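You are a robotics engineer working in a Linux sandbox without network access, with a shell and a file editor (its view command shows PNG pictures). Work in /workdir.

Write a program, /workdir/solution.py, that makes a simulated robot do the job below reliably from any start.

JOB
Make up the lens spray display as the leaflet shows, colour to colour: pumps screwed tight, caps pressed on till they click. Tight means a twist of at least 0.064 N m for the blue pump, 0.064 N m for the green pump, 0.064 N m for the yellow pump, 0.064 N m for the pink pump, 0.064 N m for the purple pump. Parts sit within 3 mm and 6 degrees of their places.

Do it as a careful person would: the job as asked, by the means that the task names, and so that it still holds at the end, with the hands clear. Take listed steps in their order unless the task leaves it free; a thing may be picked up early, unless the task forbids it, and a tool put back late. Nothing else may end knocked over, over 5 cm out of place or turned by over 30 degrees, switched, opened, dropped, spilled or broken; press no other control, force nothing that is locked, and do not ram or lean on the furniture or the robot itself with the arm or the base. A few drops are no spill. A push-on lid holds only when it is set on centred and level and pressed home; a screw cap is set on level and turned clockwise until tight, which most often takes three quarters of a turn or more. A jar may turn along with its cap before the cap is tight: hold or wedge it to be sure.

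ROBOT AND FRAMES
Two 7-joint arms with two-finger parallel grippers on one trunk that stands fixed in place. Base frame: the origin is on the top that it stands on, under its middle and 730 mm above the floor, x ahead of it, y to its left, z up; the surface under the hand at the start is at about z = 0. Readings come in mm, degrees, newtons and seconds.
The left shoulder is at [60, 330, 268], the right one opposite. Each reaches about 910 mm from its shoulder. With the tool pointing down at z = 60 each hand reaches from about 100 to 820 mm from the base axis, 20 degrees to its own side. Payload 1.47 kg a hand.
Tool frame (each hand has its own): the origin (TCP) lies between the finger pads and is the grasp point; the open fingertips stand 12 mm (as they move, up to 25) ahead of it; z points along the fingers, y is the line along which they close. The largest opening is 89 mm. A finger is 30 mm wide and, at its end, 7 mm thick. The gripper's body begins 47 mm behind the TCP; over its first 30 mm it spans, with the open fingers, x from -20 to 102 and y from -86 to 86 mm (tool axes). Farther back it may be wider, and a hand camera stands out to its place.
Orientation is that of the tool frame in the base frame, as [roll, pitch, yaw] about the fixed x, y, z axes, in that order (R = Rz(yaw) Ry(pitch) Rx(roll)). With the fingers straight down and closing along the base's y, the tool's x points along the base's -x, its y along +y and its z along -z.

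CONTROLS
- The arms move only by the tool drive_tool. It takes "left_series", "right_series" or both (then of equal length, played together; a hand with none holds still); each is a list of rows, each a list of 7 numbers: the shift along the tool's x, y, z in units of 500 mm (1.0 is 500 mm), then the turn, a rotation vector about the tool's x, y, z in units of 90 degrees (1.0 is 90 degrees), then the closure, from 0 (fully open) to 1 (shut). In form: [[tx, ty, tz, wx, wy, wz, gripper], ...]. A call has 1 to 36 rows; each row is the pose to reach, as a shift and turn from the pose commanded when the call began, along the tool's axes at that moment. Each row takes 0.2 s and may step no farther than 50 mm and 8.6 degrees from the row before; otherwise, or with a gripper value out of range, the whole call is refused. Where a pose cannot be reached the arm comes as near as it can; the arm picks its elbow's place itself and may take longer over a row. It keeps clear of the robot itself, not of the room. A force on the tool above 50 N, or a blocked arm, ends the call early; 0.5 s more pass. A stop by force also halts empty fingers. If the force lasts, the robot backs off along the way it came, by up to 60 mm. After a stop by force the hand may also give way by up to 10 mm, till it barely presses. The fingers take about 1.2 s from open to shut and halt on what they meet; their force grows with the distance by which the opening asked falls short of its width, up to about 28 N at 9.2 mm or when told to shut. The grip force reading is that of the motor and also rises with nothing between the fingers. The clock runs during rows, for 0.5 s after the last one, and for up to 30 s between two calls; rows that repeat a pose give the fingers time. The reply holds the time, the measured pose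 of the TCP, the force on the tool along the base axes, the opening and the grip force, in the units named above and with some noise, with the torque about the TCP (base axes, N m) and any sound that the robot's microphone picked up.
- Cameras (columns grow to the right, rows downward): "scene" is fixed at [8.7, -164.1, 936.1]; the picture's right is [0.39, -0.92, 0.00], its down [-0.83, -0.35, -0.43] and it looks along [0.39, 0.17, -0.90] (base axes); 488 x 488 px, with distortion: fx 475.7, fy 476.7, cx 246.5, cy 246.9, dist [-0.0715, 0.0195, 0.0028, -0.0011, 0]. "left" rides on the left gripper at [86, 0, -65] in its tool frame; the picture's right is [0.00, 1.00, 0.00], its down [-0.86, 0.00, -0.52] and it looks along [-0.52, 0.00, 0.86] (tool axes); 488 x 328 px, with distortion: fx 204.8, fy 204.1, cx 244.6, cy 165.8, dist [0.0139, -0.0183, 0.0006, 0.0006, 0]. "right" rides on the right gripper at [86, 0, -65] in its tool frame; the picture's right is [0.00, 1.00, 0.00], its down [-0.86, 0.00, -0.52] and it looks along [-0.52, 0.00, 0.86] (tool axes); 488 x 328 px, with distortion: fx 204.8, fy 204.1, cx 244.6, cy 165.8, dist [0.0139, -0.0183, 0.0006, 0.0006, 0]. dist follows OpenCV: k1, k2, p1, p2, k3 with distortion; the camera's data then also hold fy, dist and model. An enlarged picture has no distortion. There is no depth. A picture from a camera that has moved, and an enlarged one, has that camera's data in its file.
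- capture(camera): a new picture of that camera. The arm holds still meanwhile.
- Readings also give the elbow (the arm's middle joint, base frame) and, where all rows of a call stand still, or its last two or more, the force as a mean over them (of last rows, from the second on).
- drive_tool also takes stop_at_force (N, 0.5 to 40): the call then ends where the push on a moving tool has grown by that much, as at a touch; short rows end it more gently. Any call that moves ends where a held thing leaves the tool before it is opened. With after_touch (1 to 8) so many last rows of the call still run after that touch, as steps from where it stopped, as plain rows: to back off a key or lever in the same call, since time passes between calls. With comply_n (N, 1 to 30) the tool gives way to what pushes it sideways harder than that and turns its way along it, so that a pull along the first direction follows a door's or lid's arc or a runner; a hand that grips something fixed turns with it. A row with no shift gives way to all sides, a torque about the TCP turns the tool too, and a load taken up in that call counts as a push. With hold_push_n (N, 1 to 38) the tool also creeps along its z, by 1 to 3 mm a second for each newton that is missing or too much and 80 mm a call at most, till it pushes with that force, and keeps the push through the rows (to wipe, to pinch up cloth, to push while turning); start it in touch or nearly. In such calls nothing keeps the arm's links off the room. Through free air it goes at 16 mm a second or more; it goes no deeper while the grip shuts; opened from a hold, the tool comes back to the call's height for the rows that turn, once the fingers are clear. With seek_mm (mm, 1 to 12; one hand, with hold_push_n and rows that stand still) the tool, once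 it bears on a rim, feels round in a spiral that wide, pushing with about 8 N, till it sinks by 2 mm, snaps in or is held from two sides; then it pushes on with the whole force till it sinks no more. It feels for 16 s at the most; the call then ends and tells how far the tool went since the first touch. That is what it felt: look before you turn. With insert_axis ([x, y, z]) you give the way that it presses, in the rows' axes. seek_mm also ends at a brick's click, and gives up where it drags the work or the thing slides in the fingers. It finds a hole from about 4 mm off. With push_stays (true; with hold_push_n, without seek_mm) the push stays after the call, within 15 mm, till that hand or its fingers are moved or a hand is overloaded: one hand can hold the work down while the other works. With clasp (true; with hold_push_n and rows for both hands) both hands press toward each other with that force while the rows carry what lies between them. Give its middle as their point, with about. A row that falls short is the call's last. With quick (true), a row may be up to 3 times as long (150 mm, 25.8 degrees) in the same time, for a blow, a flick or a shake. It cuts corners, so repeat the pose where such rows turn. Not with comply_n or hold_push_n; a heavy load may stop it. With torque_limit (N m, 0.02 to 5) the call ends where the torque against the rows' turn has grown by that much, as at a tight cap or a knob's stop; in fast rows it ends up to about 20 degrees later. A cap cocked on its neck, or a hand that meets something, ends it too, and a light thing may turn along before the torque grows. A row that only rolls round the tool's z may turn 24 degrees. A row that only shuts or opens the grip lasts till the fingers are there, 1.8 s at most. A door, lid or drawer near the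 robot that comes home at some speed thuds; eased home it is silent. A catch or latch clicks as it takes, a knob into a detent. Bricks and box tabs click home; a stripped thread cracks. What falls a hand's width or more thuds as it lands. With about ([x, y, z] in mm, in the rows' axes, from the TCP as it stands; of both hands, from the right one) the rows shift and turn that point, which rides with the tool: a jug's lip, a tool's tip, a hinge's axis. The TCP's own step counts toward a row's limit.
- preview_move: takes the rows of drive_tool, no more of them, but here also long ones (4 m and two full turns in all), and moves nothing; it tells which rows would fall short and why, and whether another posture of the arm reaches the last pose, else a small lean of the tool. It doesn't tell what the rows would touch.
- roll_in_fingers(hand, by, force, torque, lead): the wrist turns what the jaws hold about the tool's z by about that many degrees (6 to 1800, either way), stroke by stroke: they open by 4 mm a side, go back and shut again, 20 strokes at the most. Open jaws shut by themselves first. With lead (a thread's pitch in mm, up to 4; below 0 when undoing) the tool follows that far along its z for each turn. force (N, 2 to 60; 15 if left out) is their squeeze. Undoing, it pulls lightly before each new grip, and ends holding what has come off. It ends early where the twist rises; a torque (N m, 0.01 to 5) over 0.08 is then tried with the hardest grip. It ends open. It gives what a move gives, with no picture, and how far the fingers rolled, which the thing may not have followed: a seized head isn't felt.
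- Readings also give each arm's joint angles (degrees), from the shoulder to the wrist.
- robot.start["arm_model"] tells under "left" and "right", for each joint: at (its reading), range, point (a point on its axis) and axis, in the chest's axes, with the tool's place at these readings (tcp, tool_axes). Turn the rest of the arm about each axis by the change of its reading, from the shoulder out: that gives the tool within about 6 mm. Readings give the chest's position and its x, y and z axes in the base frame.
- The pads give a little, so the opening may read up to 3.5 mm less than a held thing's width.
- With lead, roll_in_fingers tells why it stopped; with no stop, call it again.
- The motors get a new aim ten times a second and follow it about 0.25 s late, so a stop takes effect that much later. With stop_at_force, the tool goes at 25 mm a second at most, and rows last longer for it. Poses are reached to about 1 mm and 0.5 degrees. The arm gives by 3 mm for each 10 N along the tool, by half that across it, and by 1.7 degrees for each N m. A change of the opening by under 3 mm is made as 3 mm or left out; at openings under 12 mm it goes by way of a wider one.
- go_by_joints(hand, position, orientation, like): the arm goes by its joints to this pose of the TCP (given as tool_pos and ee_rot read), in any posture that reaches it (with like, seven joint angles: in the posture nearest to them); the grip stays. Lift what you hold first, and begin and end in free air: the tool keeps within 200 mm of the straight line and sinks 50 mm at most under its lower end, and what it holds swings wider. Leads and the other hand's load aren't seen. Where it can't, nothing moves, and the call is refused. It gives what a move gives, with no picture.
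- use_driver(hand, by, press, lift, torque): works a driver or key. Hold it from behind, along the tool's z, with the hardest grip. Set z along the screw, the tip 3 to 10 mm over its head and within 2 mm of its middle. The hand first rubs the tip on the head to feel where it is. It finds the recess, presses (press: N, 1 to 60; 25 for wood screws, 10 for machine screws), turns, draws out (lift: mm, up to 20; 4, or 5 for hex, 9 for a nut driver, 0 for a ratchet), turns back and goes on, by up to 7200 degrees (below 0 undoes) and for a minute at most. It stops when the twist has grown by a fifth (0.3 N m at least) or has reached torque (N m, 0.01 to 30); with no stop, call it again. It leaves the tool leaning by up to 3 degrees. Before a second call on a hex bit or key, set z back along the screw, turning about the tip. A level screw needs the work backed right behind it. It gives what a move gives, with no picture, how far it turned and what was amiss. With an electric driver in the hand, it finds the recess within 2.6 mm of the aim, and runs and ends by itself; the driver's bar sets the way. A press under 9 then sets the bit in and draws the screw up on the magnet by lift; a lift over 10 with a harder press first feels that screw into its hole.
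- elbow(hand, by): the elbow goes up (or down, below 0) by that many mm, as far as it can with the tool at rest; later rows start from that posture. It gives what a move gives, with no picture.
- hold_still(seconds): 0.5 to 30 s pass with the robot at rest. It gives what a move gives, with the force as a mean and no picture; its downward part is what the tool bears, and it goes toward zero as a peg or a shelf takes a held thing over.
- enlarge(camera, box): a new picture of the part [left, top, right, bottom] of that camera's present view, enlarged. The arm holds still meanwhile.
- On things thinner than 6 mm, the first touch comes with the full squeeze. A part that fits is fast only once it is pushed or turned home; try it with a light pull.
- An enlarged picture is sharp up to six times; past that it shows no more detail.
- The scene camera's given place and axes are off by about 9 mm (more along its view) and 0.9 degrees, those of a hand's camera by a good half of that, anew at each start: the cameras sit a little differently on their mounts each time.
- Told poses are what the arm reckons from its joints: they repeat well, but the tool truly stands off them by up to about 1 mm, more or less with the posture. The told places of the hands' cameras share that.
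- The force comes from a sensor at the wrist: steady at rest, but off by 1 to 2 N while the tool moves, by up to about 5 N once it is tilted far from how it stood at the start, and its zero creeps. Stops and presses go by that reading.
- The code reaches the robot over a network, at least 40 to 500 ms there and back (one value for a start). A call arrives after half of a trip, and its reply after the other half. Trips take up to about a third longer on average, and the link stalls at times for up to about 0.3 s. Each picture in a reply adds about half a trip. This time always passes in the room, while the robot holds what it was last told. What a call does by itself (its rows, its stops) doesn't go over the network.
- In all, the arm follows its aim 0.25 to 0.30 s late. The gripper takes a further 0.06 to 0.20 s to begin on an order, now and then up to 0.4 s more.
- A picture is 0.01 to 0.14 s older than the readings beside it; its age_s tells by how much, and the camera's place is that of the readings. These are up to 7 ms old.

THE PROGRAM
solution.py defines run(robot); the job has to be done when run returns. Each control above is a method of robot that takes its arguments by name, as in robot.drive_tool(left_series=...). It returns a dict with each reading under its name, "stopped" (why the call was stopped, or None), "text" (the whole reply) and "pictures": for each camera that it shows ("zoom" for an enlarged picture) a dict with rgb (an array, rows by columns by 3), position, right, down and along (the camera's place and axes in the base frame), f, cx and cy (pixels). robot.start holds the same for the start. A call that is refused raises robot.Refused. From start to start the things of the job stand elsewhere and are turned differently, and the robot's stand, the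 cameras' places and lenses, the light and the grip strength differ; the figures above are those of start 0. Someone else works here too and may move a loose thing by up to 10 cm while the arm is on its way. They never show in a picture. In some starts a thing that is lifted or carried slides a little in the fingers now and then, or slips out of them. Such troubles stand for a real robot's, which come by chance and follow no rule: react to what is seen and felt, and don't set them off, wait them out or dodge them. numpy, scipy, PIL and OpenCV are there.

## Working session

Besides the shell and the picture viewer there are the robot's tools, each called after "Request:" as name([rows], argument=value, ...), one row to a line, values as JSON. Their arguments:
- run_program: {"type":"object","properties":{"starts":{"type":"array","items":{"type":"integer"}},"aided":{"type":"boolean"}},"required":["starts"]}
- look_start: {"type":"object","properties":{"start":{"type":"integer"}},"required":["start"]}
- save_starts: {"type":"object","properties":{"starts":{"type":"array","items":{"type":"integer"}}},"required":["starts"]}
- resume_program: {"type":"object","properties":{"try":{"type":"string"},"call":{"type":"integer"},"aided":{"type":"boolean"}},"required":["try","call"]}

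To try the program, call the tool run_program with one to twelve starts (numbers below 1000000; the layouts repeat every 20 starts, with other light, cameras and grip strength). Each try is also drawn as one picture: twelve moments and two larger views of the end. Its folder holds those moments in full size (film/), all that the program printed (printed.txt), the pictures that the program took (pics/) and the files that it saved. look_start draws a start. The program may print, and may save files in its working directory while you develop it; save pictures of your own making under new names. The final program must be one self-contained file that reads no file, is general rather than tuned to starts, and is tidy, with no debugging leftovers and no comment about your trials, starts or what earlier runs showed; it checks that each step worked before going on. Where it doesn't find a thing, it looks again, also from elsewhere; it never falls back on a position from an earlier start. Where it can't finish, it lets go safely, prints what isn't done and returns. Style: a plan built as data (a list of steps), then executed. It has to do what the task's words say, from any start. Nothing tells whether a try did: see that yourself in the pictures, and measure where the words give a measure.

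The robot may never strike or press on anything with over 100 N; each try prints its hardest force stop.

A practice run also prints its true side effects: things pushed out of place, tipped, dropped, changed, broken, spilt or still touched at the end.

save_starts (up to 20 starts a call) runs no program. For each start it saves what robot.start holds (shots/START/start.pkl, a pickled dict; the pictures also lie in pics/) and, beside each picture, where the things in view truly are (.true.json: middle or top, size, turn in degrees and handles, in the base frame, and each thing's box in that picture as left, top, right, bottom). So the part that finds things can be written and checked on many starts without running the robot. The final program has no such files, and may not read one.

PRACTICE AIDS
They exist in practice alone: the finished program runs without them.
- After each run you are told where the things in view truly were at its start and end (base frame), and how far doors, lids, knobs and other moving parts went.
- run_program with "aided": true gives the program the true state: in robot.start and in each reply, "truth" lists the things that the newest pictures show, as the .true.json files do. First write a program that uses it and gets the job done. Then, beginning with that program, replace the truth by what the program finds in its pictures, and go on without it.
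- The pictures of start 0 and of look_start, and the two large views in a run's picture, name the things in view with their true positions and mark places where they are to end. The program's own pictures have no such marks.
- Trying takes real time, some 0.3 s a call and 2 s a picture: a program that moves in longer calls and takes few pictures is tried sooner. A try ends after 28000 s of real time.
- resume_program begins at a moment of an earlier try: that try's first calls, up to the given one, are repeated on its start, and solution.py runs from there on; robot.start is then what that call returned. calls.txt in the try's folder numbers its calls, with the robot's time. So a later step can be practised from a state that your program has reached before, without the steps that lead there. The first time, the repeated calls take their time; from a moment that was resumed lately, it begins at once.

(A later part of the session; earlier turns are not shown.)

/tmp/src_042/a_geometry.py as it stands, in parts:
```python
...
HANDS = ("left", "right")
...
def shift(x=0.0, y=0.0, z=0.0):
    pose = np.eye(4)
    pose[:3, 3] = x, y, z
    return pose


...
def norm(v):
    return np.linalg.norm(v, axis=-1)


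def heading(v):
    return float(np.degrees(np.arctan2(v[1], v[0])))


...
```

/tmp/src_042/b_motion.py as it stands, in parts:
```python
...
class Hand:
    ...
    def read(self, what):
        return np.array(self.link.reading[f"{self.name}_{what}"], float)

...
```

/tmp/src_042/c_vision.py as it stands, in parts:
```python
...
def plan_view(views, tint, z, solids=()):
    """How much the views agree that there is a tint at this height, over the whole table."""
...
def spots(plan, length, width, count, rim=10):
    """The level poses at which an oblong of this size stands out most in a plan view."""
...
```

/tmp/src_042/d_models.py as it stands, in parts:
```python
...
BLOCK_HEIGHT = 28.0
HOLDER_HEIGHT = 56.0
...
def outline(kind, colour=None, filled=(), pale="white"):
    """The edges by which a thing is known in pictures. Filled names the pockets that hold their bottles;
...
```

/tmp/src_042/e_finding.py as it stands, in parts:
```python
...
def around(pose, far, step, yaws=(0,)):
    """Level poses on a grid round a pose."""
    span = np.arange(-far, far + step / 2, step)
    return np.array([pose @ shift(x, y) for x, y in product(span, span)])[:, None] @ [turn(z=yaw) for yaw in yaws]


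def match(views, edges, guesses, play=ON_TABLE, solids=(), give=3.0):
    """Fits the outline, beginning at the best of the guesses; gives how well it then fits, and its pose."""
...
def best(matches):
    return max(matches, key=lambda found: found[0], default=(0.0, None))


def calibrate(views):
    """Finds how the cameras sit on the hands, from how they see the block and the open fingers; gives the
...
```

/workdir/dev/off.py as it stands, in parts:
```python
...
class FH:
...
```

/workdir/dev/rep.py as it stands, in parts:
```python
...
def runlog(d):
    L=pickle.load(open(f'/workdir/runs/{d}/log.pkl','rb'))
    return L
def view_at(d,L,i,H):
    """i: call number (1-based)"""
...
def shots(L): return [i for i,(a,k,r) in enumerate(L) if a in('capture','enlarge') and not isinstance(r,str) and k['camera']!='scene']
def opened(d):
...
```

View /tmp/m.png

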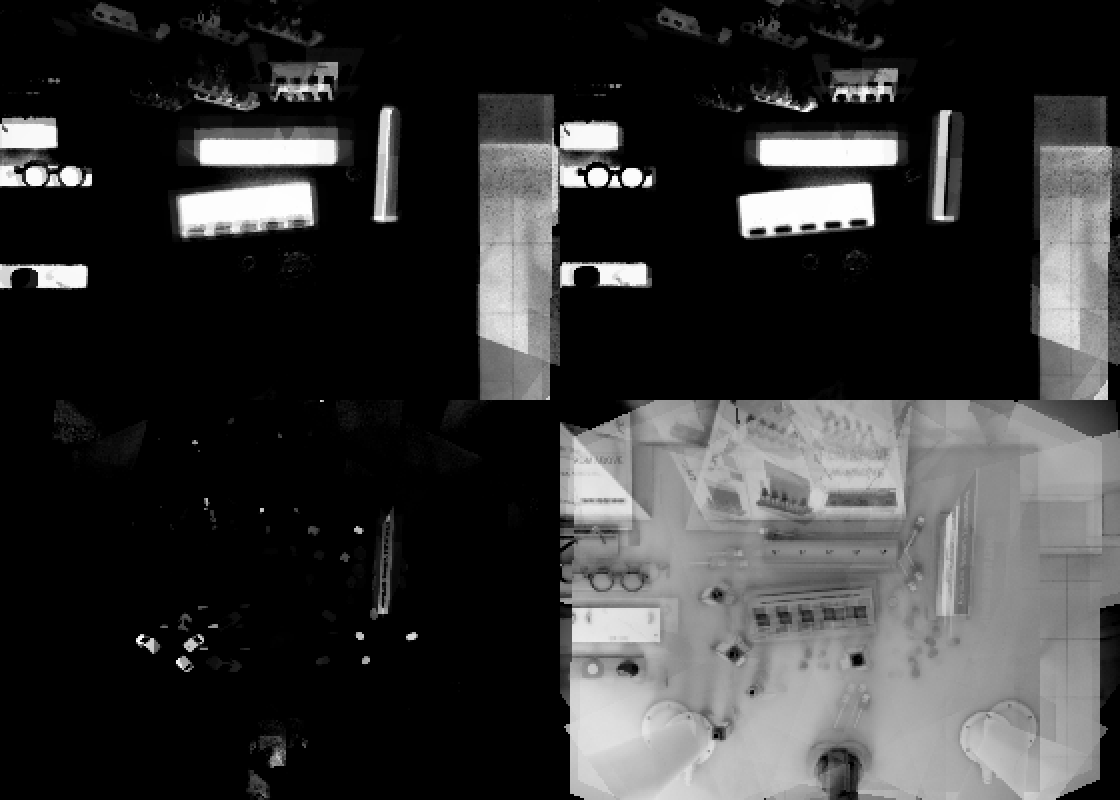

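```bash
cd /workdir; cat > /tmp/t17.py <<'E'
exec(open('/workdir/dev/rep.py').read())
import warnings;warnings.simplefilter('ignore')
np.set_printoptions(precision=1,suppress=True,linewidth=200)
d=sys.argv[1];L=runlog(d)
H={n:FH(n) for n in HANDS};V=[view_at(d,L,i,H) for i in shots(L)[:24]];calibrate(V)
for t,z,a,b,n in (("wood",4,220,40,30),("wood",20,220,40,30),("navy",136,200,24,8),("navy",136,200,12,8)):
    print(t,z,[(g[:2,3].round().astype(int).tolist(),round(heading(g[:,0]))) for g in spots(plan_view(V,t,z),a,b,n)])
E
python3 /tmp/t17.py 042_start50009; python3 /tmp/t13.py; cat src/b_motion.py
```

```text
wood 4 [([484, 556], 88), ([448, -8], 92), ([448, 48], 92), ([404, 484], 92), ([360, 92], 96), ([364, 44], 96), ([404, 556], 88), ([404, 512], 92), ([404, 532], 88), ([208, 492], 88), ([424, -216], 176), ([184, -424], 0), ([452, 516], 136), ([404, -44], 0), ([408, -20], 24), ([396, 44], 0), ([156, -448], 20), ([392, 76], 0), ([392, 136], 0), ([204, 412], 88), ([104, -468], 36), ([160, -476], 0), ([392, 116], 20), ([456, 460], 44), ([204, -472], 140), ([208, 556], 88), ([452, -108], 92), ([452, -512], 88), ([452, -544], 88), ([360, -532], 176)]
wood 20 [([448, -8], 92), ([360, 92], 96), ([364, 44], 96), ([448, 52], 88), ([492, 556], 88), ([404, 484], 88), ([332, 40], 96), ([212, 484], 88), ([404, 556], 88), ([328, 88], 96), ([404, 536], 88), ([184, -424], 0), ([400, -56], 148), ([448, 512], 128), ([404, -20], 24), ([428, -196], 176), ([400, 44], 0), ([392, 136], 0), ([396, 80], 0), ([388, 156], 164), ([388, 116], 20), ([448, -104], 92), ([212, 556], 88), ([4, -516], 0), ([448, 460], 48), ([28, -516], 0), ([208, 408], 84), ([100, -464], 36), ([-40, -516], 0), ([356, -520], 0)]
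navy 136 [([268, 256], 60), ([248, 220], 60), ([428, -216], 176), ([268, 188], 84), ([272, 212], 88), ([-4, 20], 160), ([300, 148], 144), ([204, 208], 152)]
navy 136 [([252, 232], 64), ([248, 224], 64), ([268, 212], 88), ([428, -220], 176), ([268, 168], 136), ([264, 188], 88), ([376, -216], 176), ([304, 136], 140)]
[]
0.08354450194687678 0.0989889109487144 [341.  42.   3.]
[([424.0, -216.0], 176, 0.62, [426.0, -217.0])]
0.6177383728387681 0.8021726023149034 [ 426.2 -217.1    3. ]
[([424.0, -216.0], 176, 0.56, [427.0, -216.0]), ([424.0, -212.0], 176, 0.56, [427.0, -216.0])]
0.5566857649130138 0.7095822479944615 [ 426.6 -216.8    3. ]


# ---------------------------------------------------------------- keeping clear

LINK_MARGIN = 8.0
TRAVEL_MARGIN = 14.0
JOINT_SLACK = 8.0
LEAST_WRIST_BEND = 15.0
MOST_LEAN_OF_BOTTLE = 25.0


def box(pose, low, high, is_round=False):
    """A solid: the frame of its middle, its half sizes, and whether it is round about its z."""
    low, high = np.array(low, float), np.array(high, float)
    return pose @ shift(*(low + high) / 2), (high - low) / 2, is_round


# The camera mast on the trunk.
MAST = [box(shift(), (-45, -45, 0), (45, 45, 90)), box(shift(), (-135, -27, 70), (78, 27, 118)),
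        box(shift(-25, 0, 110) @ turn(y=-14), (-32, -18, 0), (32, 18, 900))]
# The arms' pedestals, as wide as the robot takes them to be when it keeps clear of itself.
PEDESTALS = [box(shift(73, y), *shape) for y in (-333, 333) for shape in (
    ((-70, -70, 0), (70, 70, 95), True), ((-110, -68, 0), (3, 68, 95)),
    ((-60, -60, 0), (60, 60, 330), True), ((-53, -65, 0), (3, 65, 330)))]
WRIST = np.array([[0, 0, -150, 54.0]])
NO_ARM = np.array([[0, 0, 5000, 1.0]])


class Space:
    """The room as one arm meets it, with a given opening and load."""

    def __init__(self, arm, solids, other_arm, width, load=None):
        self.arm, self.other_arm = arm, other_arm
        poses, self.halves, self.is_round = map(np.array, zip(*solids))
        self.frames = inverse(poses)
        reach = np.einsum("nab,nb->na", abs(poses[:, :3, :3]), self.halves)
        self.lows, self.highs = poses[:, :3, 3] - reach, poses[:, :3, 3] + reach
        self.hand = hand_spheres(round(width))
        if load is not None:
            self.hand = np.vstack([self.hand, load])
        self.bulky = (self.hand[:, 3] > 8) | (np.arange(len(self.hand)) % 7 == 0)

    def room_gap(self, centres, radii):
        """For each set of spheres, the least gap to the table and the solids; 40 stands for ample."""
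        points, radii = centres.reshape(-1, 3), np.tile(radii, len(centres))
        gaps = np.minimum((points[:, 2] - radii) * np.where(radii < 5, 4, 1), 40.0)
        low, high = points - radii[:, None] - 40, points + radii[:, None] + 40
        for k in np.flatnonzero(((self.lows < high.max(0)) & (self.highs > low.min(0))).all(1)):
            near = np.flatnonzero((low[:, 2] < self.highs[k, 2]) & (high[:, 1] > self.lows[k, 1])
                                  & (low[:, 1] < self.highs[k, 1]) & (high[:, 0] > self.lows[k, 0])
                                  & (low[:, 0] < self.highs[k, 0]))
            local = abs(apply(self.frames[k], points[near]))
            if self.is_round[k]:
                local[:, 0], local[:, 1] = norm(local[:, :2]), 0
            out = local - self.halves[k]
            distance = norm(np.maximum(out, 0)) + np.minimum(out.max(1), 0)
            gaps[near] = np.minimum(gaps[near], distance - radii[near])
        return gaps.reshape(len(centres), -1).min(1)

    @staticmethod
    def sphere_gap(a, a_radii, b, b_radii):
        square = (a * a).sum(-1)[..., None] + (b * b).sum(-1)[..., None, :] - 2 * a @ np.swapaxes(b, -1, -2)
        return (np.sqrt(np.maximum(square, 0)) - a_radii[:, None] - b_radii).min((-1, -2))

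    def hand_centres(self, poses):
        return apply_all(poses, self.hand[:, :3])

    def hand_gap(self, poses):
        centres = self.hand_centres(np.asarray(poses))
        to_other = self.sphere_gap(centres[:, self.bulky], self.hand[self.bulky, 3],
                                   self.other_arm[:, :3], self.other_arm[:, 3])
        return np.minimum(self.room_gap(centres, self.hand[:, 3]), to_other - LINK_MARGIN)

    def link_gap(self, joints):
        """The least gap of the links to the room, to the other arm and to their own arm, less a margin."""
        centres, tool = self.arm.spheres(joints)
        link, radii = self.arm.sphere_link, LINK_SPHERES[:, 4]
        moving, outer, inner = link >= 3, link >= 6, link <= 3
        hand, hand_radii = self.hand_centres(tool)[:, self.bulky], self.hand[self.bulky, 3]
        forearm = (link == 4) | (link == 5)
        return np.min([
            self.room_gap(centres[:, moving], radii[moving]) - LINK_MARGIN,
            self.sphere_gap(centres, radii, self.other_arm[:, :3], self.other_arm[:, 3]) - 20,
            self.sphere_gap(centres[:, outer], radii[outer], centres[:, inner], radii[inner]),
            self.sphere_gap(centres[:, forearm], radii[forearm], centres[:, link <= 1], radii[link <= 1]),
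            self.sphere_gap(centres[:, link == 5], radii[link == 5], centres[:, link == 2], radii[link == 2]) + 10,
            self.sphere_gap(hand, hand_radii, centres[:, link <= 5], radii[link <= 5]) - LINK_MARGIN], 0)

    def follow(self, joints, poses):
        """Leads postures along straight moves through the poses: where they end, and their least slack."""
        slack = self.arm.slack(joints)
        for a, b in zip(poses, poses[1:]):
            step = inverse(a) @ b
            parts = int(max(norm(step[:3, 3]) / 35, norm(rotvec(step)) / 20)) + 1
            for k in range(1, parts + 1):
                if not (slack > 0).any():
                    return joints, slack
                before = joints
                joints, reached = self.arm.solve(between(a, b, k / parts), joints, rounds=4)
                smooth = abs(joints - before).max(1) < 32
                slack = np.where(reached & smooth & (self.link_gap(joints) > 0),
                                 np.minimum(slack, self.arm.slack(joints)), -1)
        return joints, slack

    def postures(self, poses, near):
        """Postures at the first pose from which the arm can go straight through the others, best first."""
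        natural = np.array([[50, -20, -20, 120, -10, 75, 0], [75, -35, -50, 125, -25, 85, 0],
                            [10, -20, 25, 125, 10, 75, 0], [40, 20, 0, 90, 0, 70, 0],
                            [100, -50, -75, 130, -50, 90, 0], [-20, -55, 65, 135, 45, 90, 0],
                            [50, -10, -20, 130, -70, 50, 0], [50, -10, 0, 130, 70, 50, 0],
                            [0, -60, 0, 150, 0, 100, 0], [95, 20, -10, 100, 0, 70, 0]], float)
        seeds = np.vstack([near, near] + [natural + (0, 0, 0, 0, 0, 0, roll) for roll in (-120, 0, 120)])
        seeds[1, 6] *= -1
        joints, reached = self.arm.solve(poses[0], seeds, rounds=28, ease=0.12)
        joints = joints[reached & (joints[:, 5] > LEAST_WRIST_BEND)]
        if len(joints):
            joints = joints[self.link_gap(joints) > 4]
        if not len(joints):
            return joints
        _, slack = self.follow(joints, poses)
        odd = (abs(joints - natural[0]) * (0.5, 0.6, 0.6, 0.3, 0.6, 0.3, 0.1)).sum(1)
        cost = odd + 0.25 * abs(joints - near).max(1) + 4 * np.maximum(0, 30 - slack)
        cost += 4 * np.maximum(0, 30 - abs(joints[:, 5]))
        good = slack > JOINT_SLACK
        return joints[good][np.argsort(cost[good])]

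    def route(self, start, goal, rng, upright=None):
        """Postures between which the joints can go straight from start to goal, or None.

        Upright is a direction in the tool frame that has to keep pointing up."""
        arm = self.arm
        ends = np.array([start, goal])
        margin = min(TRAVEL_MARGIN, 0.7 * self.hand_gap(arm.tool(ends)).min() - 0.5)
        link_margin = min(0.0, self.link_gap(ends).min() - 2)

        def clear(joints):
            tool = arm.tool(joints)
            far = np.minimum(*(norm(tool[:, :3, 3] - end[:3, 3]) for end in arm.tool(ends)))
            good = self.hand_gap(tool) > np.minimum(TRAVEL_MARGIN, margin + 0.15 * far)
            if upright is not None:
                good &= tool[:, 2, :3] @ upright > np.cos(np.radians(MOST_LEAN_OF_BOTTLE))
            return good & (self.link_gap(joints) > link_margin)

        def free(a, b):
            line = np.linspace(a, b, int(abs(b - a).max() / 1.5) + 3)[1:-1]
            return all(clear(line[k::4]).all() for k in (2, 0, 1, 3) if len(line[k::4]))

        nodes, known = ends, {}
        for spread in (None, 0, 15, 35, 60):
            if spread is not None:
                parts = np.r_[0, 0, 0, 1, 1, 1, rng.random(24)][:, None]
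                seeds = start + (goal - start) * parts + rng.normal(0, 1, (30, 7)) * spread
                poses = arm.tool(seeds)
                poses[:, 2, 3] = np.maximum(poses[:, 2, 3], ends_height := arm.tool(ends)[:, 2, 3].min())
                poses[:, 2, 3] += np.tile([40, 100, 190], 10) * (poses[:, 2, 3] < ends_height + 250)
                if upright is not None:
                    for pose in poses:
                        right = Rotation.align_vectors([0, 0, 1], pose[:3, :3] @ upright)[0]
                        pose[:3, :3] = right.as_matrix() @ pose[:3, :3]
                more, reached = arm.solve(poses, seeds, rounds=12)
                nodes = np.vstack([nodes, more[reached & clear(more)]])
            for _ in range(40):
                path = self.shortest(nodes, known)
                if path is None:
                    break
                for i, j in zip(path, path[1:]):
                    if (i, j) not in known:
                        known[i, j] = known[j, i] = free(nodes[i], nodes[j])
                if all(known[edge] for edge in zip(path, path[1:])):
                    return nodes[path]
        return None

    @staticmethod
    def shortest(nodes, known):
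        """The shortest way from node 0 to node 1 over edges not known to be blocked."""
        cost = norm((nodes[:, None] - nodes) * (1, 1, 1, 1, 0.7, 0.7, 0.4)) + 25
        for edge, is_free in known.items():
            cost[edge] = cost[edge] * 0.8 if is_free else np.inf
        total = np.r_[0, np.full(len(nodes) - 1, np.inf)]
        came = np.zeros(len(nodes), int)
        for _ in range(5):
            offer = total[:, None] + cost
            came = np.where(offer.min(0) < total, offer.argmin(0), came)
            total = np.minimum(total, offer.min(0))
        if not np.isfinite(total[1]):
            return None
        path = [1]
        while path[0]:
            path.insert(0, came[path[0]])
        return path


# ---------------------------------------------------------------- moving

class Link:
    """The line to the robot; it keeps the newest readings."""

    def __init__(self, robot):
        self.robot, self.reading = robot, robot.start

    def call(self, control, **arguments):
        try:
            reply = getattr(self.robot, control)(**arguments)
        except self.robot.Refused as why:
            raise Trouble(f"{control} was refused: {why}") from None
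        if "left_tool_pos" in reply:
            self.reading = reply
        return reply


class Hand:
    """One arm with its gripper and camera: readings and plain moves."""

    def __init__(self, link, name):
        start = link.robot.start
        chest = shift(*start["chest position"])
        chest[:3, :3] = np.transpose(start["chest axes"])
        self.link, self.name = link, name
        self.arm = Arm(start["arm_model"][name], chest)
        self.closure = float(np.clip(1 - self.width / FULL_OPENING, 0, 1))
        self.mount = None       # the camera's pose in the tool frame
        self.cast = None        # the camera's colour cast
        self.parking = None     # the posture in which the arm is out of the way
        self.load = None        # the thing in the fingers
        self.grasp = None       # the tool's pose in that thing's frame

    def read(self, what):
        return np.array(self.link.reading[f"{self.name}_{what}"], float)

    @property
    def pose(self):
        pose = shift(*self.read("tool_pos"))
        pose[:3, :3] = Rotation.from_euler("xyz", self.read("ee_rot"), degrees=True).as_matrix()
        return pose

    @property
    def height(self):
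        return float(self.read("tool_pos")[2])

    @property
    def load_pose(self):
        return self.pose @ inverse(self.grasp)

    @property
    def joints(self):
        return self.read("joint angles")

    @property
    def width(self):
        return float(self.read("gripper_width"))

    def spheres(self, joints):
        centres, tool = self.arm.spheres(joints[None])
        hand = hand_spheres(round(self.width))
        hand = hand[(hand[:, 3] > 8) | (np.arange(len(hand)) % 5 == 0)]
        return np.r_[np.c_[centres[0], LINK_SPHERES[:, 4]], np.c_[apply(tool[0], hand[:, :3]), hand[:, 3] + 4]]

    def play(self, shifts, turns, **options):
        rows = np.c_[np.divide(shifts, 500), np.divide(turns, 90), np.full(len(shifts), self.closure)]
        return self.link.call("drive_tool", **{f"{self.name}_series": rows.round(6).tolist()}, **options)

    def drive(self, poses, **options):
        """Plays any number of poses as rows, till one is stopped."""
        for first in range(0, len(poses), 36):
            steps = inverse(self.pose) @ np.array(poses[first:first + 36])
            reply = self.play(steps[:, :3, 3], rotvec(steps), **options)
            if reply["stopped"]:
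                return reply
        short = "out of reach" in reply["text"] and differ(self.pose, poses[-1], 2, 2)
        return {**reply, "stopped": f"the {self.name} arm cannot get there" if short else None}

    def roll(self, angle, pace, **options):
        """Turns about the tool's z, at most pace degrees a row."""
        turns = np.linspace((0, 0, 0), (0, 0, angle), int(abs(angle) / pace) + 2)[1:]
        return self.play(np.zeros_like(turns), turns, **options)

    def line(self, *goals, pace=30.0, turn_pace=7.0, **options):
        """Goes straight through the goals, at most pace mm and turn_pace degrees a row."""
        poses = []
        for a, b in zip((self.pose, *goals), goals):
            step = inverse(a) @ b
            count = int(max(norm(step[:3, 3]) / pace, norm(rotvec(step)) / turn_pace)) + 1
            poses += [between(a, b, k / count) for k in range(1, count + 1)]
        return self.drive(poses, **options)

    def rise(self, height, **options):
        return self.line(shift(z=height) @ self.pose, **options)

    def grip(self, width):
        self.closure = float(np.clip(1 - width / FULL_OPENING, 0, 1))
        return self.drive([self.pose])

    def swing(self, start, end, halvings=3):
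        """Goes by the joints from one posture to another, and tells whether the arm has come into it.

        A way that is refused, or that bulges so far that the robot might choose another, is taken half by half;
        a small piece that is still refused is played as rows."""
        way = self.arm.tool(np.linspace(start, end, 100))
        places, reply = way[:, :3, 3], None
        chord = np.linspace(places[0], places[-1], len(places))
        if not halvings or (norm(places - chord).max() < 150 and places[:, 2].min() > chord[:, 2].min() - 30):
            with suppress(Trouble):
                reply = self.link.call("go_by_joints", hand=self.name, position=places[-1].tolist(),
                                       orientation=roll_pitch_yaw(way[-1]), like=end.tolist())
        if reply is None and halvings:
            middle = (start + end) / 2
            return self.swing(start, middle, halvings - 1) and self.swing(middle, end, halvings - 1)
        if reply is None:
            steps = inverse(way[:-1]) @ way[1:]
            rows = np.cumsum(np.maximum(norm(steps[:, :3, 3]) / 25, norm(rotvec(steps)) / 5))
            reply = self.line(*way[1:][np.diff(rows.astype(int), prepend=0) > 0], way[-1])
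        expect_free(reply)
        return abs(self.joints - end).max() < 12


def expect_free(reply):
    if reply["stopped"]:
        raise Trouble(reply["stopped"])
```

```bash
cd /workdir; cat > /tmp/t18.py <<'E'
exec(open('/workdir/dev/rep.py').read())
import warnings;warnings.simplefilter('ignore')
np.set_printoptions(precision=1,suppress=True,linewidth=200)
for d in sys.argv[1:]:
  try:
    L,H,blk=opened(d);V=[view_at(d,L,i,H) for i in shots(L)[:24]]
    t0=time.time()
    W=spots(plan_view(V,"wood",4),220,40,30);N=spots(plan_view(V,"navy",136),200,24,10)
    al=[match(V, outline("card"), around(spot @ shift(z=3), 24, 8, (-4, 0, 4)),(20, 20, 0, 2, 0, 20), give=4) for spot in W+N]
    t1=time.time()-t0
    s,p=best(al);ok=[k for k,(s2,p2) in enumerate(al) if norm(p2[:2,3]-p[:2,3])<15 and s2>.8*s]
    false=max([s2 for s2,p2 in al if norm(p2[:2,3]-p[:2,3])>60],default=0)
    B=spots(plan_view(V, "wood", BLOCK_HEIGHT - 8), 260, 80, 10)
    rb=[k for k,g in enumerate(B) if norm(g[:2,3]-blk[:2,3])<18]
    Hs=spots(plan_view(V, "wood", HOLDER_HEIGHT), 270, 44, 8)
    ah=[match(V, outline("holder"), around(spot, 8, 4), give=4) for spot in Hs];sh,ph=best(ah)
    rh=[k for k,(s2,p2) in enumerate(ah) if norm(p2[:2,3]-ph[:2,3])<5]
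    fh=max([s2 for s2,p2 in ah if norm(p2[:2,3]-ph[:2,3])>30],default=0)
    print(d,f'card {s:.2f} false {false:.2f} wood',[k for k in ok if k<len(W)][:2],'navy',[k-len(W) for k in ok if k>=len(W)][:2],f't {t1:.0f} | block',rb,f'| holder {sh:.2f} {fh:.2f}',rh,flush=True)
  except Exception as e: print(d,'ERR',repr(e))
E
ls -d runs/03[3489]_* runs/04* | sed 's#runs/##' > /tmp/all.txt; wc -l /tmp/all.txt
(sed -n '1~2p' /tmp/all.txt | OMP_NUM_THREADS=1 xargs python3 /tmp/t18.py > /tmp/r1.txt &
sed -n '2~2p' /tmp/all.txt | OMP_NUM_THREADS=1 xargs python3 /tmp/t18.py > /tmp/r2.txt; wait) & sleep 420; cat /tmp/r1.txt /tmp/r2.txt
```

```text
84 /tmp/all.txt
033_start72 card 0.74 false 0.19 wood [11] navy [0] t 4 | block [0] | holder 0.78 0.30 [0]
033_start74 card 0.69 false 0.19 wood [9] navy [0, 1] t 4 | block [0] | holder 0.92 0.26 [0]
033_start76 card 0.61 false 0.20 wood [9] navy [0] t 4 | block [0] | holder 0.91 0.44 [0]
033_start78 card 0.61 false 0.16 wood [8] navy [0] t 4 | block [0] | holder 0.80 0.21 [0]
033_start80 card 0.70 false 0.28 wood [10] navy [0] t 4 | block [0] | holder 0.85 0.25 [0]
033_start82 card 0.73 false 0.15 wood [9] navy [0] t 4 | block [0] | holder 0.89 0.29 [0]
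034_start84 card 0.63 false 0.17 wood [9] navy [0] t 4 | block [0] | holder 0.84 0.14 [0]
034_start86 card 0.73 false 0.19 wood [7] navy [0] t 4 | block [0] | holder 0.86 0.21 [0]
034_start88 card 0.59 false 0.17 wood [9] navy [0] t 4 | block [0] | holder 0.81 0.19 [0]
034_start90 card 0.64 false 0.22 wood [14] navy [0] t 4 | block [0] | holder 0.86 0.27 [0]
034_start92 card 0.70 false 0.13 wood [10] navy [0] t 4 | block [0] | holder 0.86 0.25 [0]
034_start94 card 0.75 false 0.16 wood [10] navy [0] t 4 | block [0] | holder 0.90 0.29 [0]
038_start100 card 0.72 false 0.15 wood [14] navy [0] t 4 | block [0] | holder 0.73 0.25 [0]
038_start102 card 0.74 false 0.16 wood [9] navy [0] t 5 | block [0] | holder 0.85 0.28 [0]
038_start108 card 0.67 false 0.17 wood [8] navy [0] t 4 | block [0] | holder 0.91 0.21 [0]
038_start117 card 0.76 false 0.10 wood [10] navy [0] t 4 | block [0] | holder 0.90 0.29 [0]
038_start95 card 0.70 false 0.23 wood [12] navy [0] t 4 | block [0] | holder 0.76 0.26 [0]
038_start98 card 0.52 false 0.15 wood [10] navy [0] t 4 | block [0] | holder 0.70 0.25 [0]
039_start104 card 0.48 false 0.16 wood [10] navy [0] t 4 | block [0] | holder 0.87 0.14 [0]
039_start106 card 0.67 false 0.14 wood [9] navy [0] t 4 | block [0] | holder 0.92 0.15 [0]
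039_start109 card 0.71 false 0.27 wood [8] navy [0] t 4 | block [0] | holder 0.88 0.27 [0]
039_start112 card 0.58 false 0.25 wood [8] navy [0] t 4 | block [0] | holder 0.73 0.25 [0]
039_start114 card 0.60 false 0.30 wood [9] navy [0, 1] t 4 | block [0] | holder 0.66 0.23 [0]
039_start121 card 0.67 false 0.25 wood [6] navy [0] t 4 | block [0] | holder 0.86 0.20 [0]
040_start115 card 0.62 false 0.24 wood [13] navy [0] t 4 | block [0] | holder 0.77 0.31 [0]
040_start119 card 0.72 false 0.25 wood [8] navy [0] t 3 | block [0] | holder 0.87 0.26 [0]
040_start123 card 0.74 false 0.18 wood [6] navy [0] t 4 | block [0] | holder 0.91 0.16 [0]
040_start126 card 0.70 false 0.22 wood [6] navy [0] t 4 | block [0] | holder 0.90 0.17 [0]
040_start132 card 0.74 false 0.30 wood [5] navy [0] t 5 | block [0] | holder 0.84 0.26 [0]
040_start137 card 0.71 false 0.24 wood [9] navy [0] t 4 | block [0] | holder 0.81 0.29 [0]
041_start1002 card 0.64 false 0.24 wood [8] navy [0] t 3 | block [0] | holder 0.85 0.26 [0]
041_start1007 card 0.57 false 0.14 wood [10] navy [0] t 4 | block [0] | holder 0.78 0.20 [0]
041_start1009 card 0.66 false 0.20 wood [9] navy [3, 4] t 4 | block [0] | holder 0.89 0.27 [0]
041_start1013 card 0.72 false 0.18 wood [8] navy [0] t 4 | block [0] | holder 0.93 0.20 [0]
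041_start1022 card 0.65 false 0.13 wood [11] navy [0] t 4 | block [0] | holder 0.86 0.23 [0]
041_start1031 card 0.61 false 0.19 wood [9] navy [0] t 4 | block [0] | holder 0.85 0.17 [0]
042_start50000 card 0.72 false 0.22 wood [10] navy [0] t 4 | block [0] | holder 0.89 0.29 [0]
042_start50003 card 0.59 false 0.13 wood [4] navy [0] t 4 | block [0] | holder 0.75 0.16 [0]
042_start50006 card 0.80 false 0.17 wood [8] navy [0] t 3 | block [0] | holder 0.93 0.15 [0]
042_start50011 card 0.67 false 0.19 wood [9] navy [0] t 4 | block [0] | holder 0.91 0.26 [0]
042_start50014 card 0.72 false 0.23 wood [9] navy [0] t 4 | block [0] | holder 0.80 0.27 [0]
042_start50018 card 0.59 false 0.18 wood [8] navy [0] t 4 | block [0] | holder 0.72 0.15 [0]
033_start73 card 0.62 false 0.17 wood [7] navy [] t 4 | block [0] | holder 0.83 0.16 [0]
033_start75 card 0.60 false 0.13 wood [13] navy [0] t 4 | block [0] | holder 0.72 0.25 [0]
033_start77 card 0.80 false 0.11 wood [10] navy [0] t 4 | block [0] | holder 0.81 0.26 [0]
033_start79 card 0.68 false 0.22 wood [8] navy [0] t 4 | block [0] | holder 0.88 0.28 [0]
033_start81 card 0.60 false 0.18 wood [8] navy [0] t 4 | block [0] | holder 0.86 0.19 [0]
033_start83 card 0.65 false 0.19 wood [9] navy [0] t 4 | block [0] | holder 0.93 0.18 [0]
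034_start85 card 0.70 false 0.21 wood [10] navy [0] t 3 | block [0] | holder 0.80 0.22 [0]
034_start87 card 0.60 false 0.15 wood [] navy [0] t 4 | block [0] | holder 0.89 0.18 [0]
034_start89 card 0.53 false 0.20 wood [9] navy [3] t 4 | block [0] | holder 0.89 0.27 [0]
034_start91 card 0.66 false 0.15 wood [6] navy [0] t 4 | block [0] | holder 0.88 0.24 [0]
034_start93 card 0.60 false 0.17 wood [7] navy [5] t 4 | block [0] | holder 0.84 0.15 [0]
034_start97 card 0.72 false 0.22 wood [10] navy [0] t 4 | block [0] | holder 0.91 0.25 [0]
038_start101 card 0.55 false 0.16 wood [8] navy [0] t 4 | block [0] | holder 0.72 0.16 [0]
038_start103 card 0.58 false 0.20 wood [8] navy [0] t 4 | block [0] | holder 0.82 0.17 [0]
038_start111 card 0.63 false 0.18 wood [4] navy [0] t 4 | block [0] | holder 0.76 0.36 [0]
038_start131 card 0.61 false 0.11 wood [10] navy [0] t 4 | block [0] | holder 0.89 0.26 [0]
038_start96 card 0.68 false 0.18 wood [9] navy [0] t 4 | block [0] | holder 0.88 0.43 [0]
038_start99 card 0.66 false 0.12 wood [7] navy [0] t 3 | block [0] | holder 0.84 0.33 [0]
039_start105 card 0.77 false 0.15 wood [6] navy [0] t 4 | block [0] | holder 0.86 0.17 [0]
039_start107 card 0.56 false 0.12 wood [] navy [0] t 4 | block [0] | holder 0.87 0.19 [0]
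039_start110 card 0.61 false 0.24 wood [16] navy [0] t 4 | block [0] | holder 0.90 0.25 [0]
039_start113 card 0.67 false 0.17 wood [8] navy [] t 4 | block [0] | holder 0.92 0.23 [0]
039_start118 card 0.56 false 0.15 wood [8] navy [0] t 4 | block [0] | holder 0.70 0.24 [0]
039_start141 card 0.62 false 0.21 wood [8] navy [0] t 4 | block [0] | holder 0.89 0.21 [0]
040_start116 card 0.66 false 0.18 wood [9] navy [0] t 4 | block [0] | holder 0.90 0.44 [0]
040_start120 card 0.78 false 0.28 wood [11] navy [0] t 4 | block [0] | holder 0.84 0.26 [0]
040_start124 card 0.52 false 0.12 wood [11] navy [0] t 4 | block [0] | holder 0.80 0.14 [0]
040_start130 card 0.80 false 0.21 wood [13] navy [] t 4 | block [0] | holder 0.91 0.25 [0]
040_start134 card 0.71 false 0.13 wood [10] navy [0] t 4 | block [0] | holder 0.78 0.25 [0]
040_start161 card 0.59 false 0.11 wood [9] navy [0] t 4 | block [0] | holder 0.84 0.21 [0]
041_start1005 card 0.64 false 0.14 wood [8] navy [0] t 3 | block [0] | holder 0.86 0.21 [0]
041_start1008 card 0.59 false 0.14 wood [9] navy [0] t 4 | block [0] | holder 0.84 0.19 [0]
041_start1011 card 0.68 false 0.19 wood [9] navy [0] t 4 | block [0] | holder 0.90 0.25 [0]
041_start1018 card 0.55 false 0.16 wood [9] navy [0] t 3 | block [0] | holder 0.78 0.31 [0]
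041_start1025 card 0.72 false 0.12 wood [8] navy [0] t 3 | block [0] | holder 0.91 0.20 [0]
041_start1037 card 0.80 false 0.28 wood [10] navy [0] t 3 | block [0] | holder 0.91 0.27 [0]
042_start50001 card 0.65 false 0.13 wood [8] navy [0] t 3 | block [0] | holder 0.88 0.20 [0]
042_start50004 card 0.48 false 0.16 wood [9] navy [0] t 4 | block [0] | holder 0.82 0.16 [0]
042_start50009 card 0.57 false 0.18 wood [10] navy [2] t 4 | block [0] | holder 0.79 0.23 [0]
042_start50012 card 0.56 false 0.32 wood [7] navy [0] t 4 | block [0] | holder 0.78 0.26 [0]
042_start50016 card 0.58 false 0.17 wood [9] navy [0, 1] t 4 | block [0] | holder 0.89 0.44 [0]
042_start50019 card 0.65 false 0.16 wood [9] navy [0] t 4 | block [0] | holder 0.89 0.32 [0]
```

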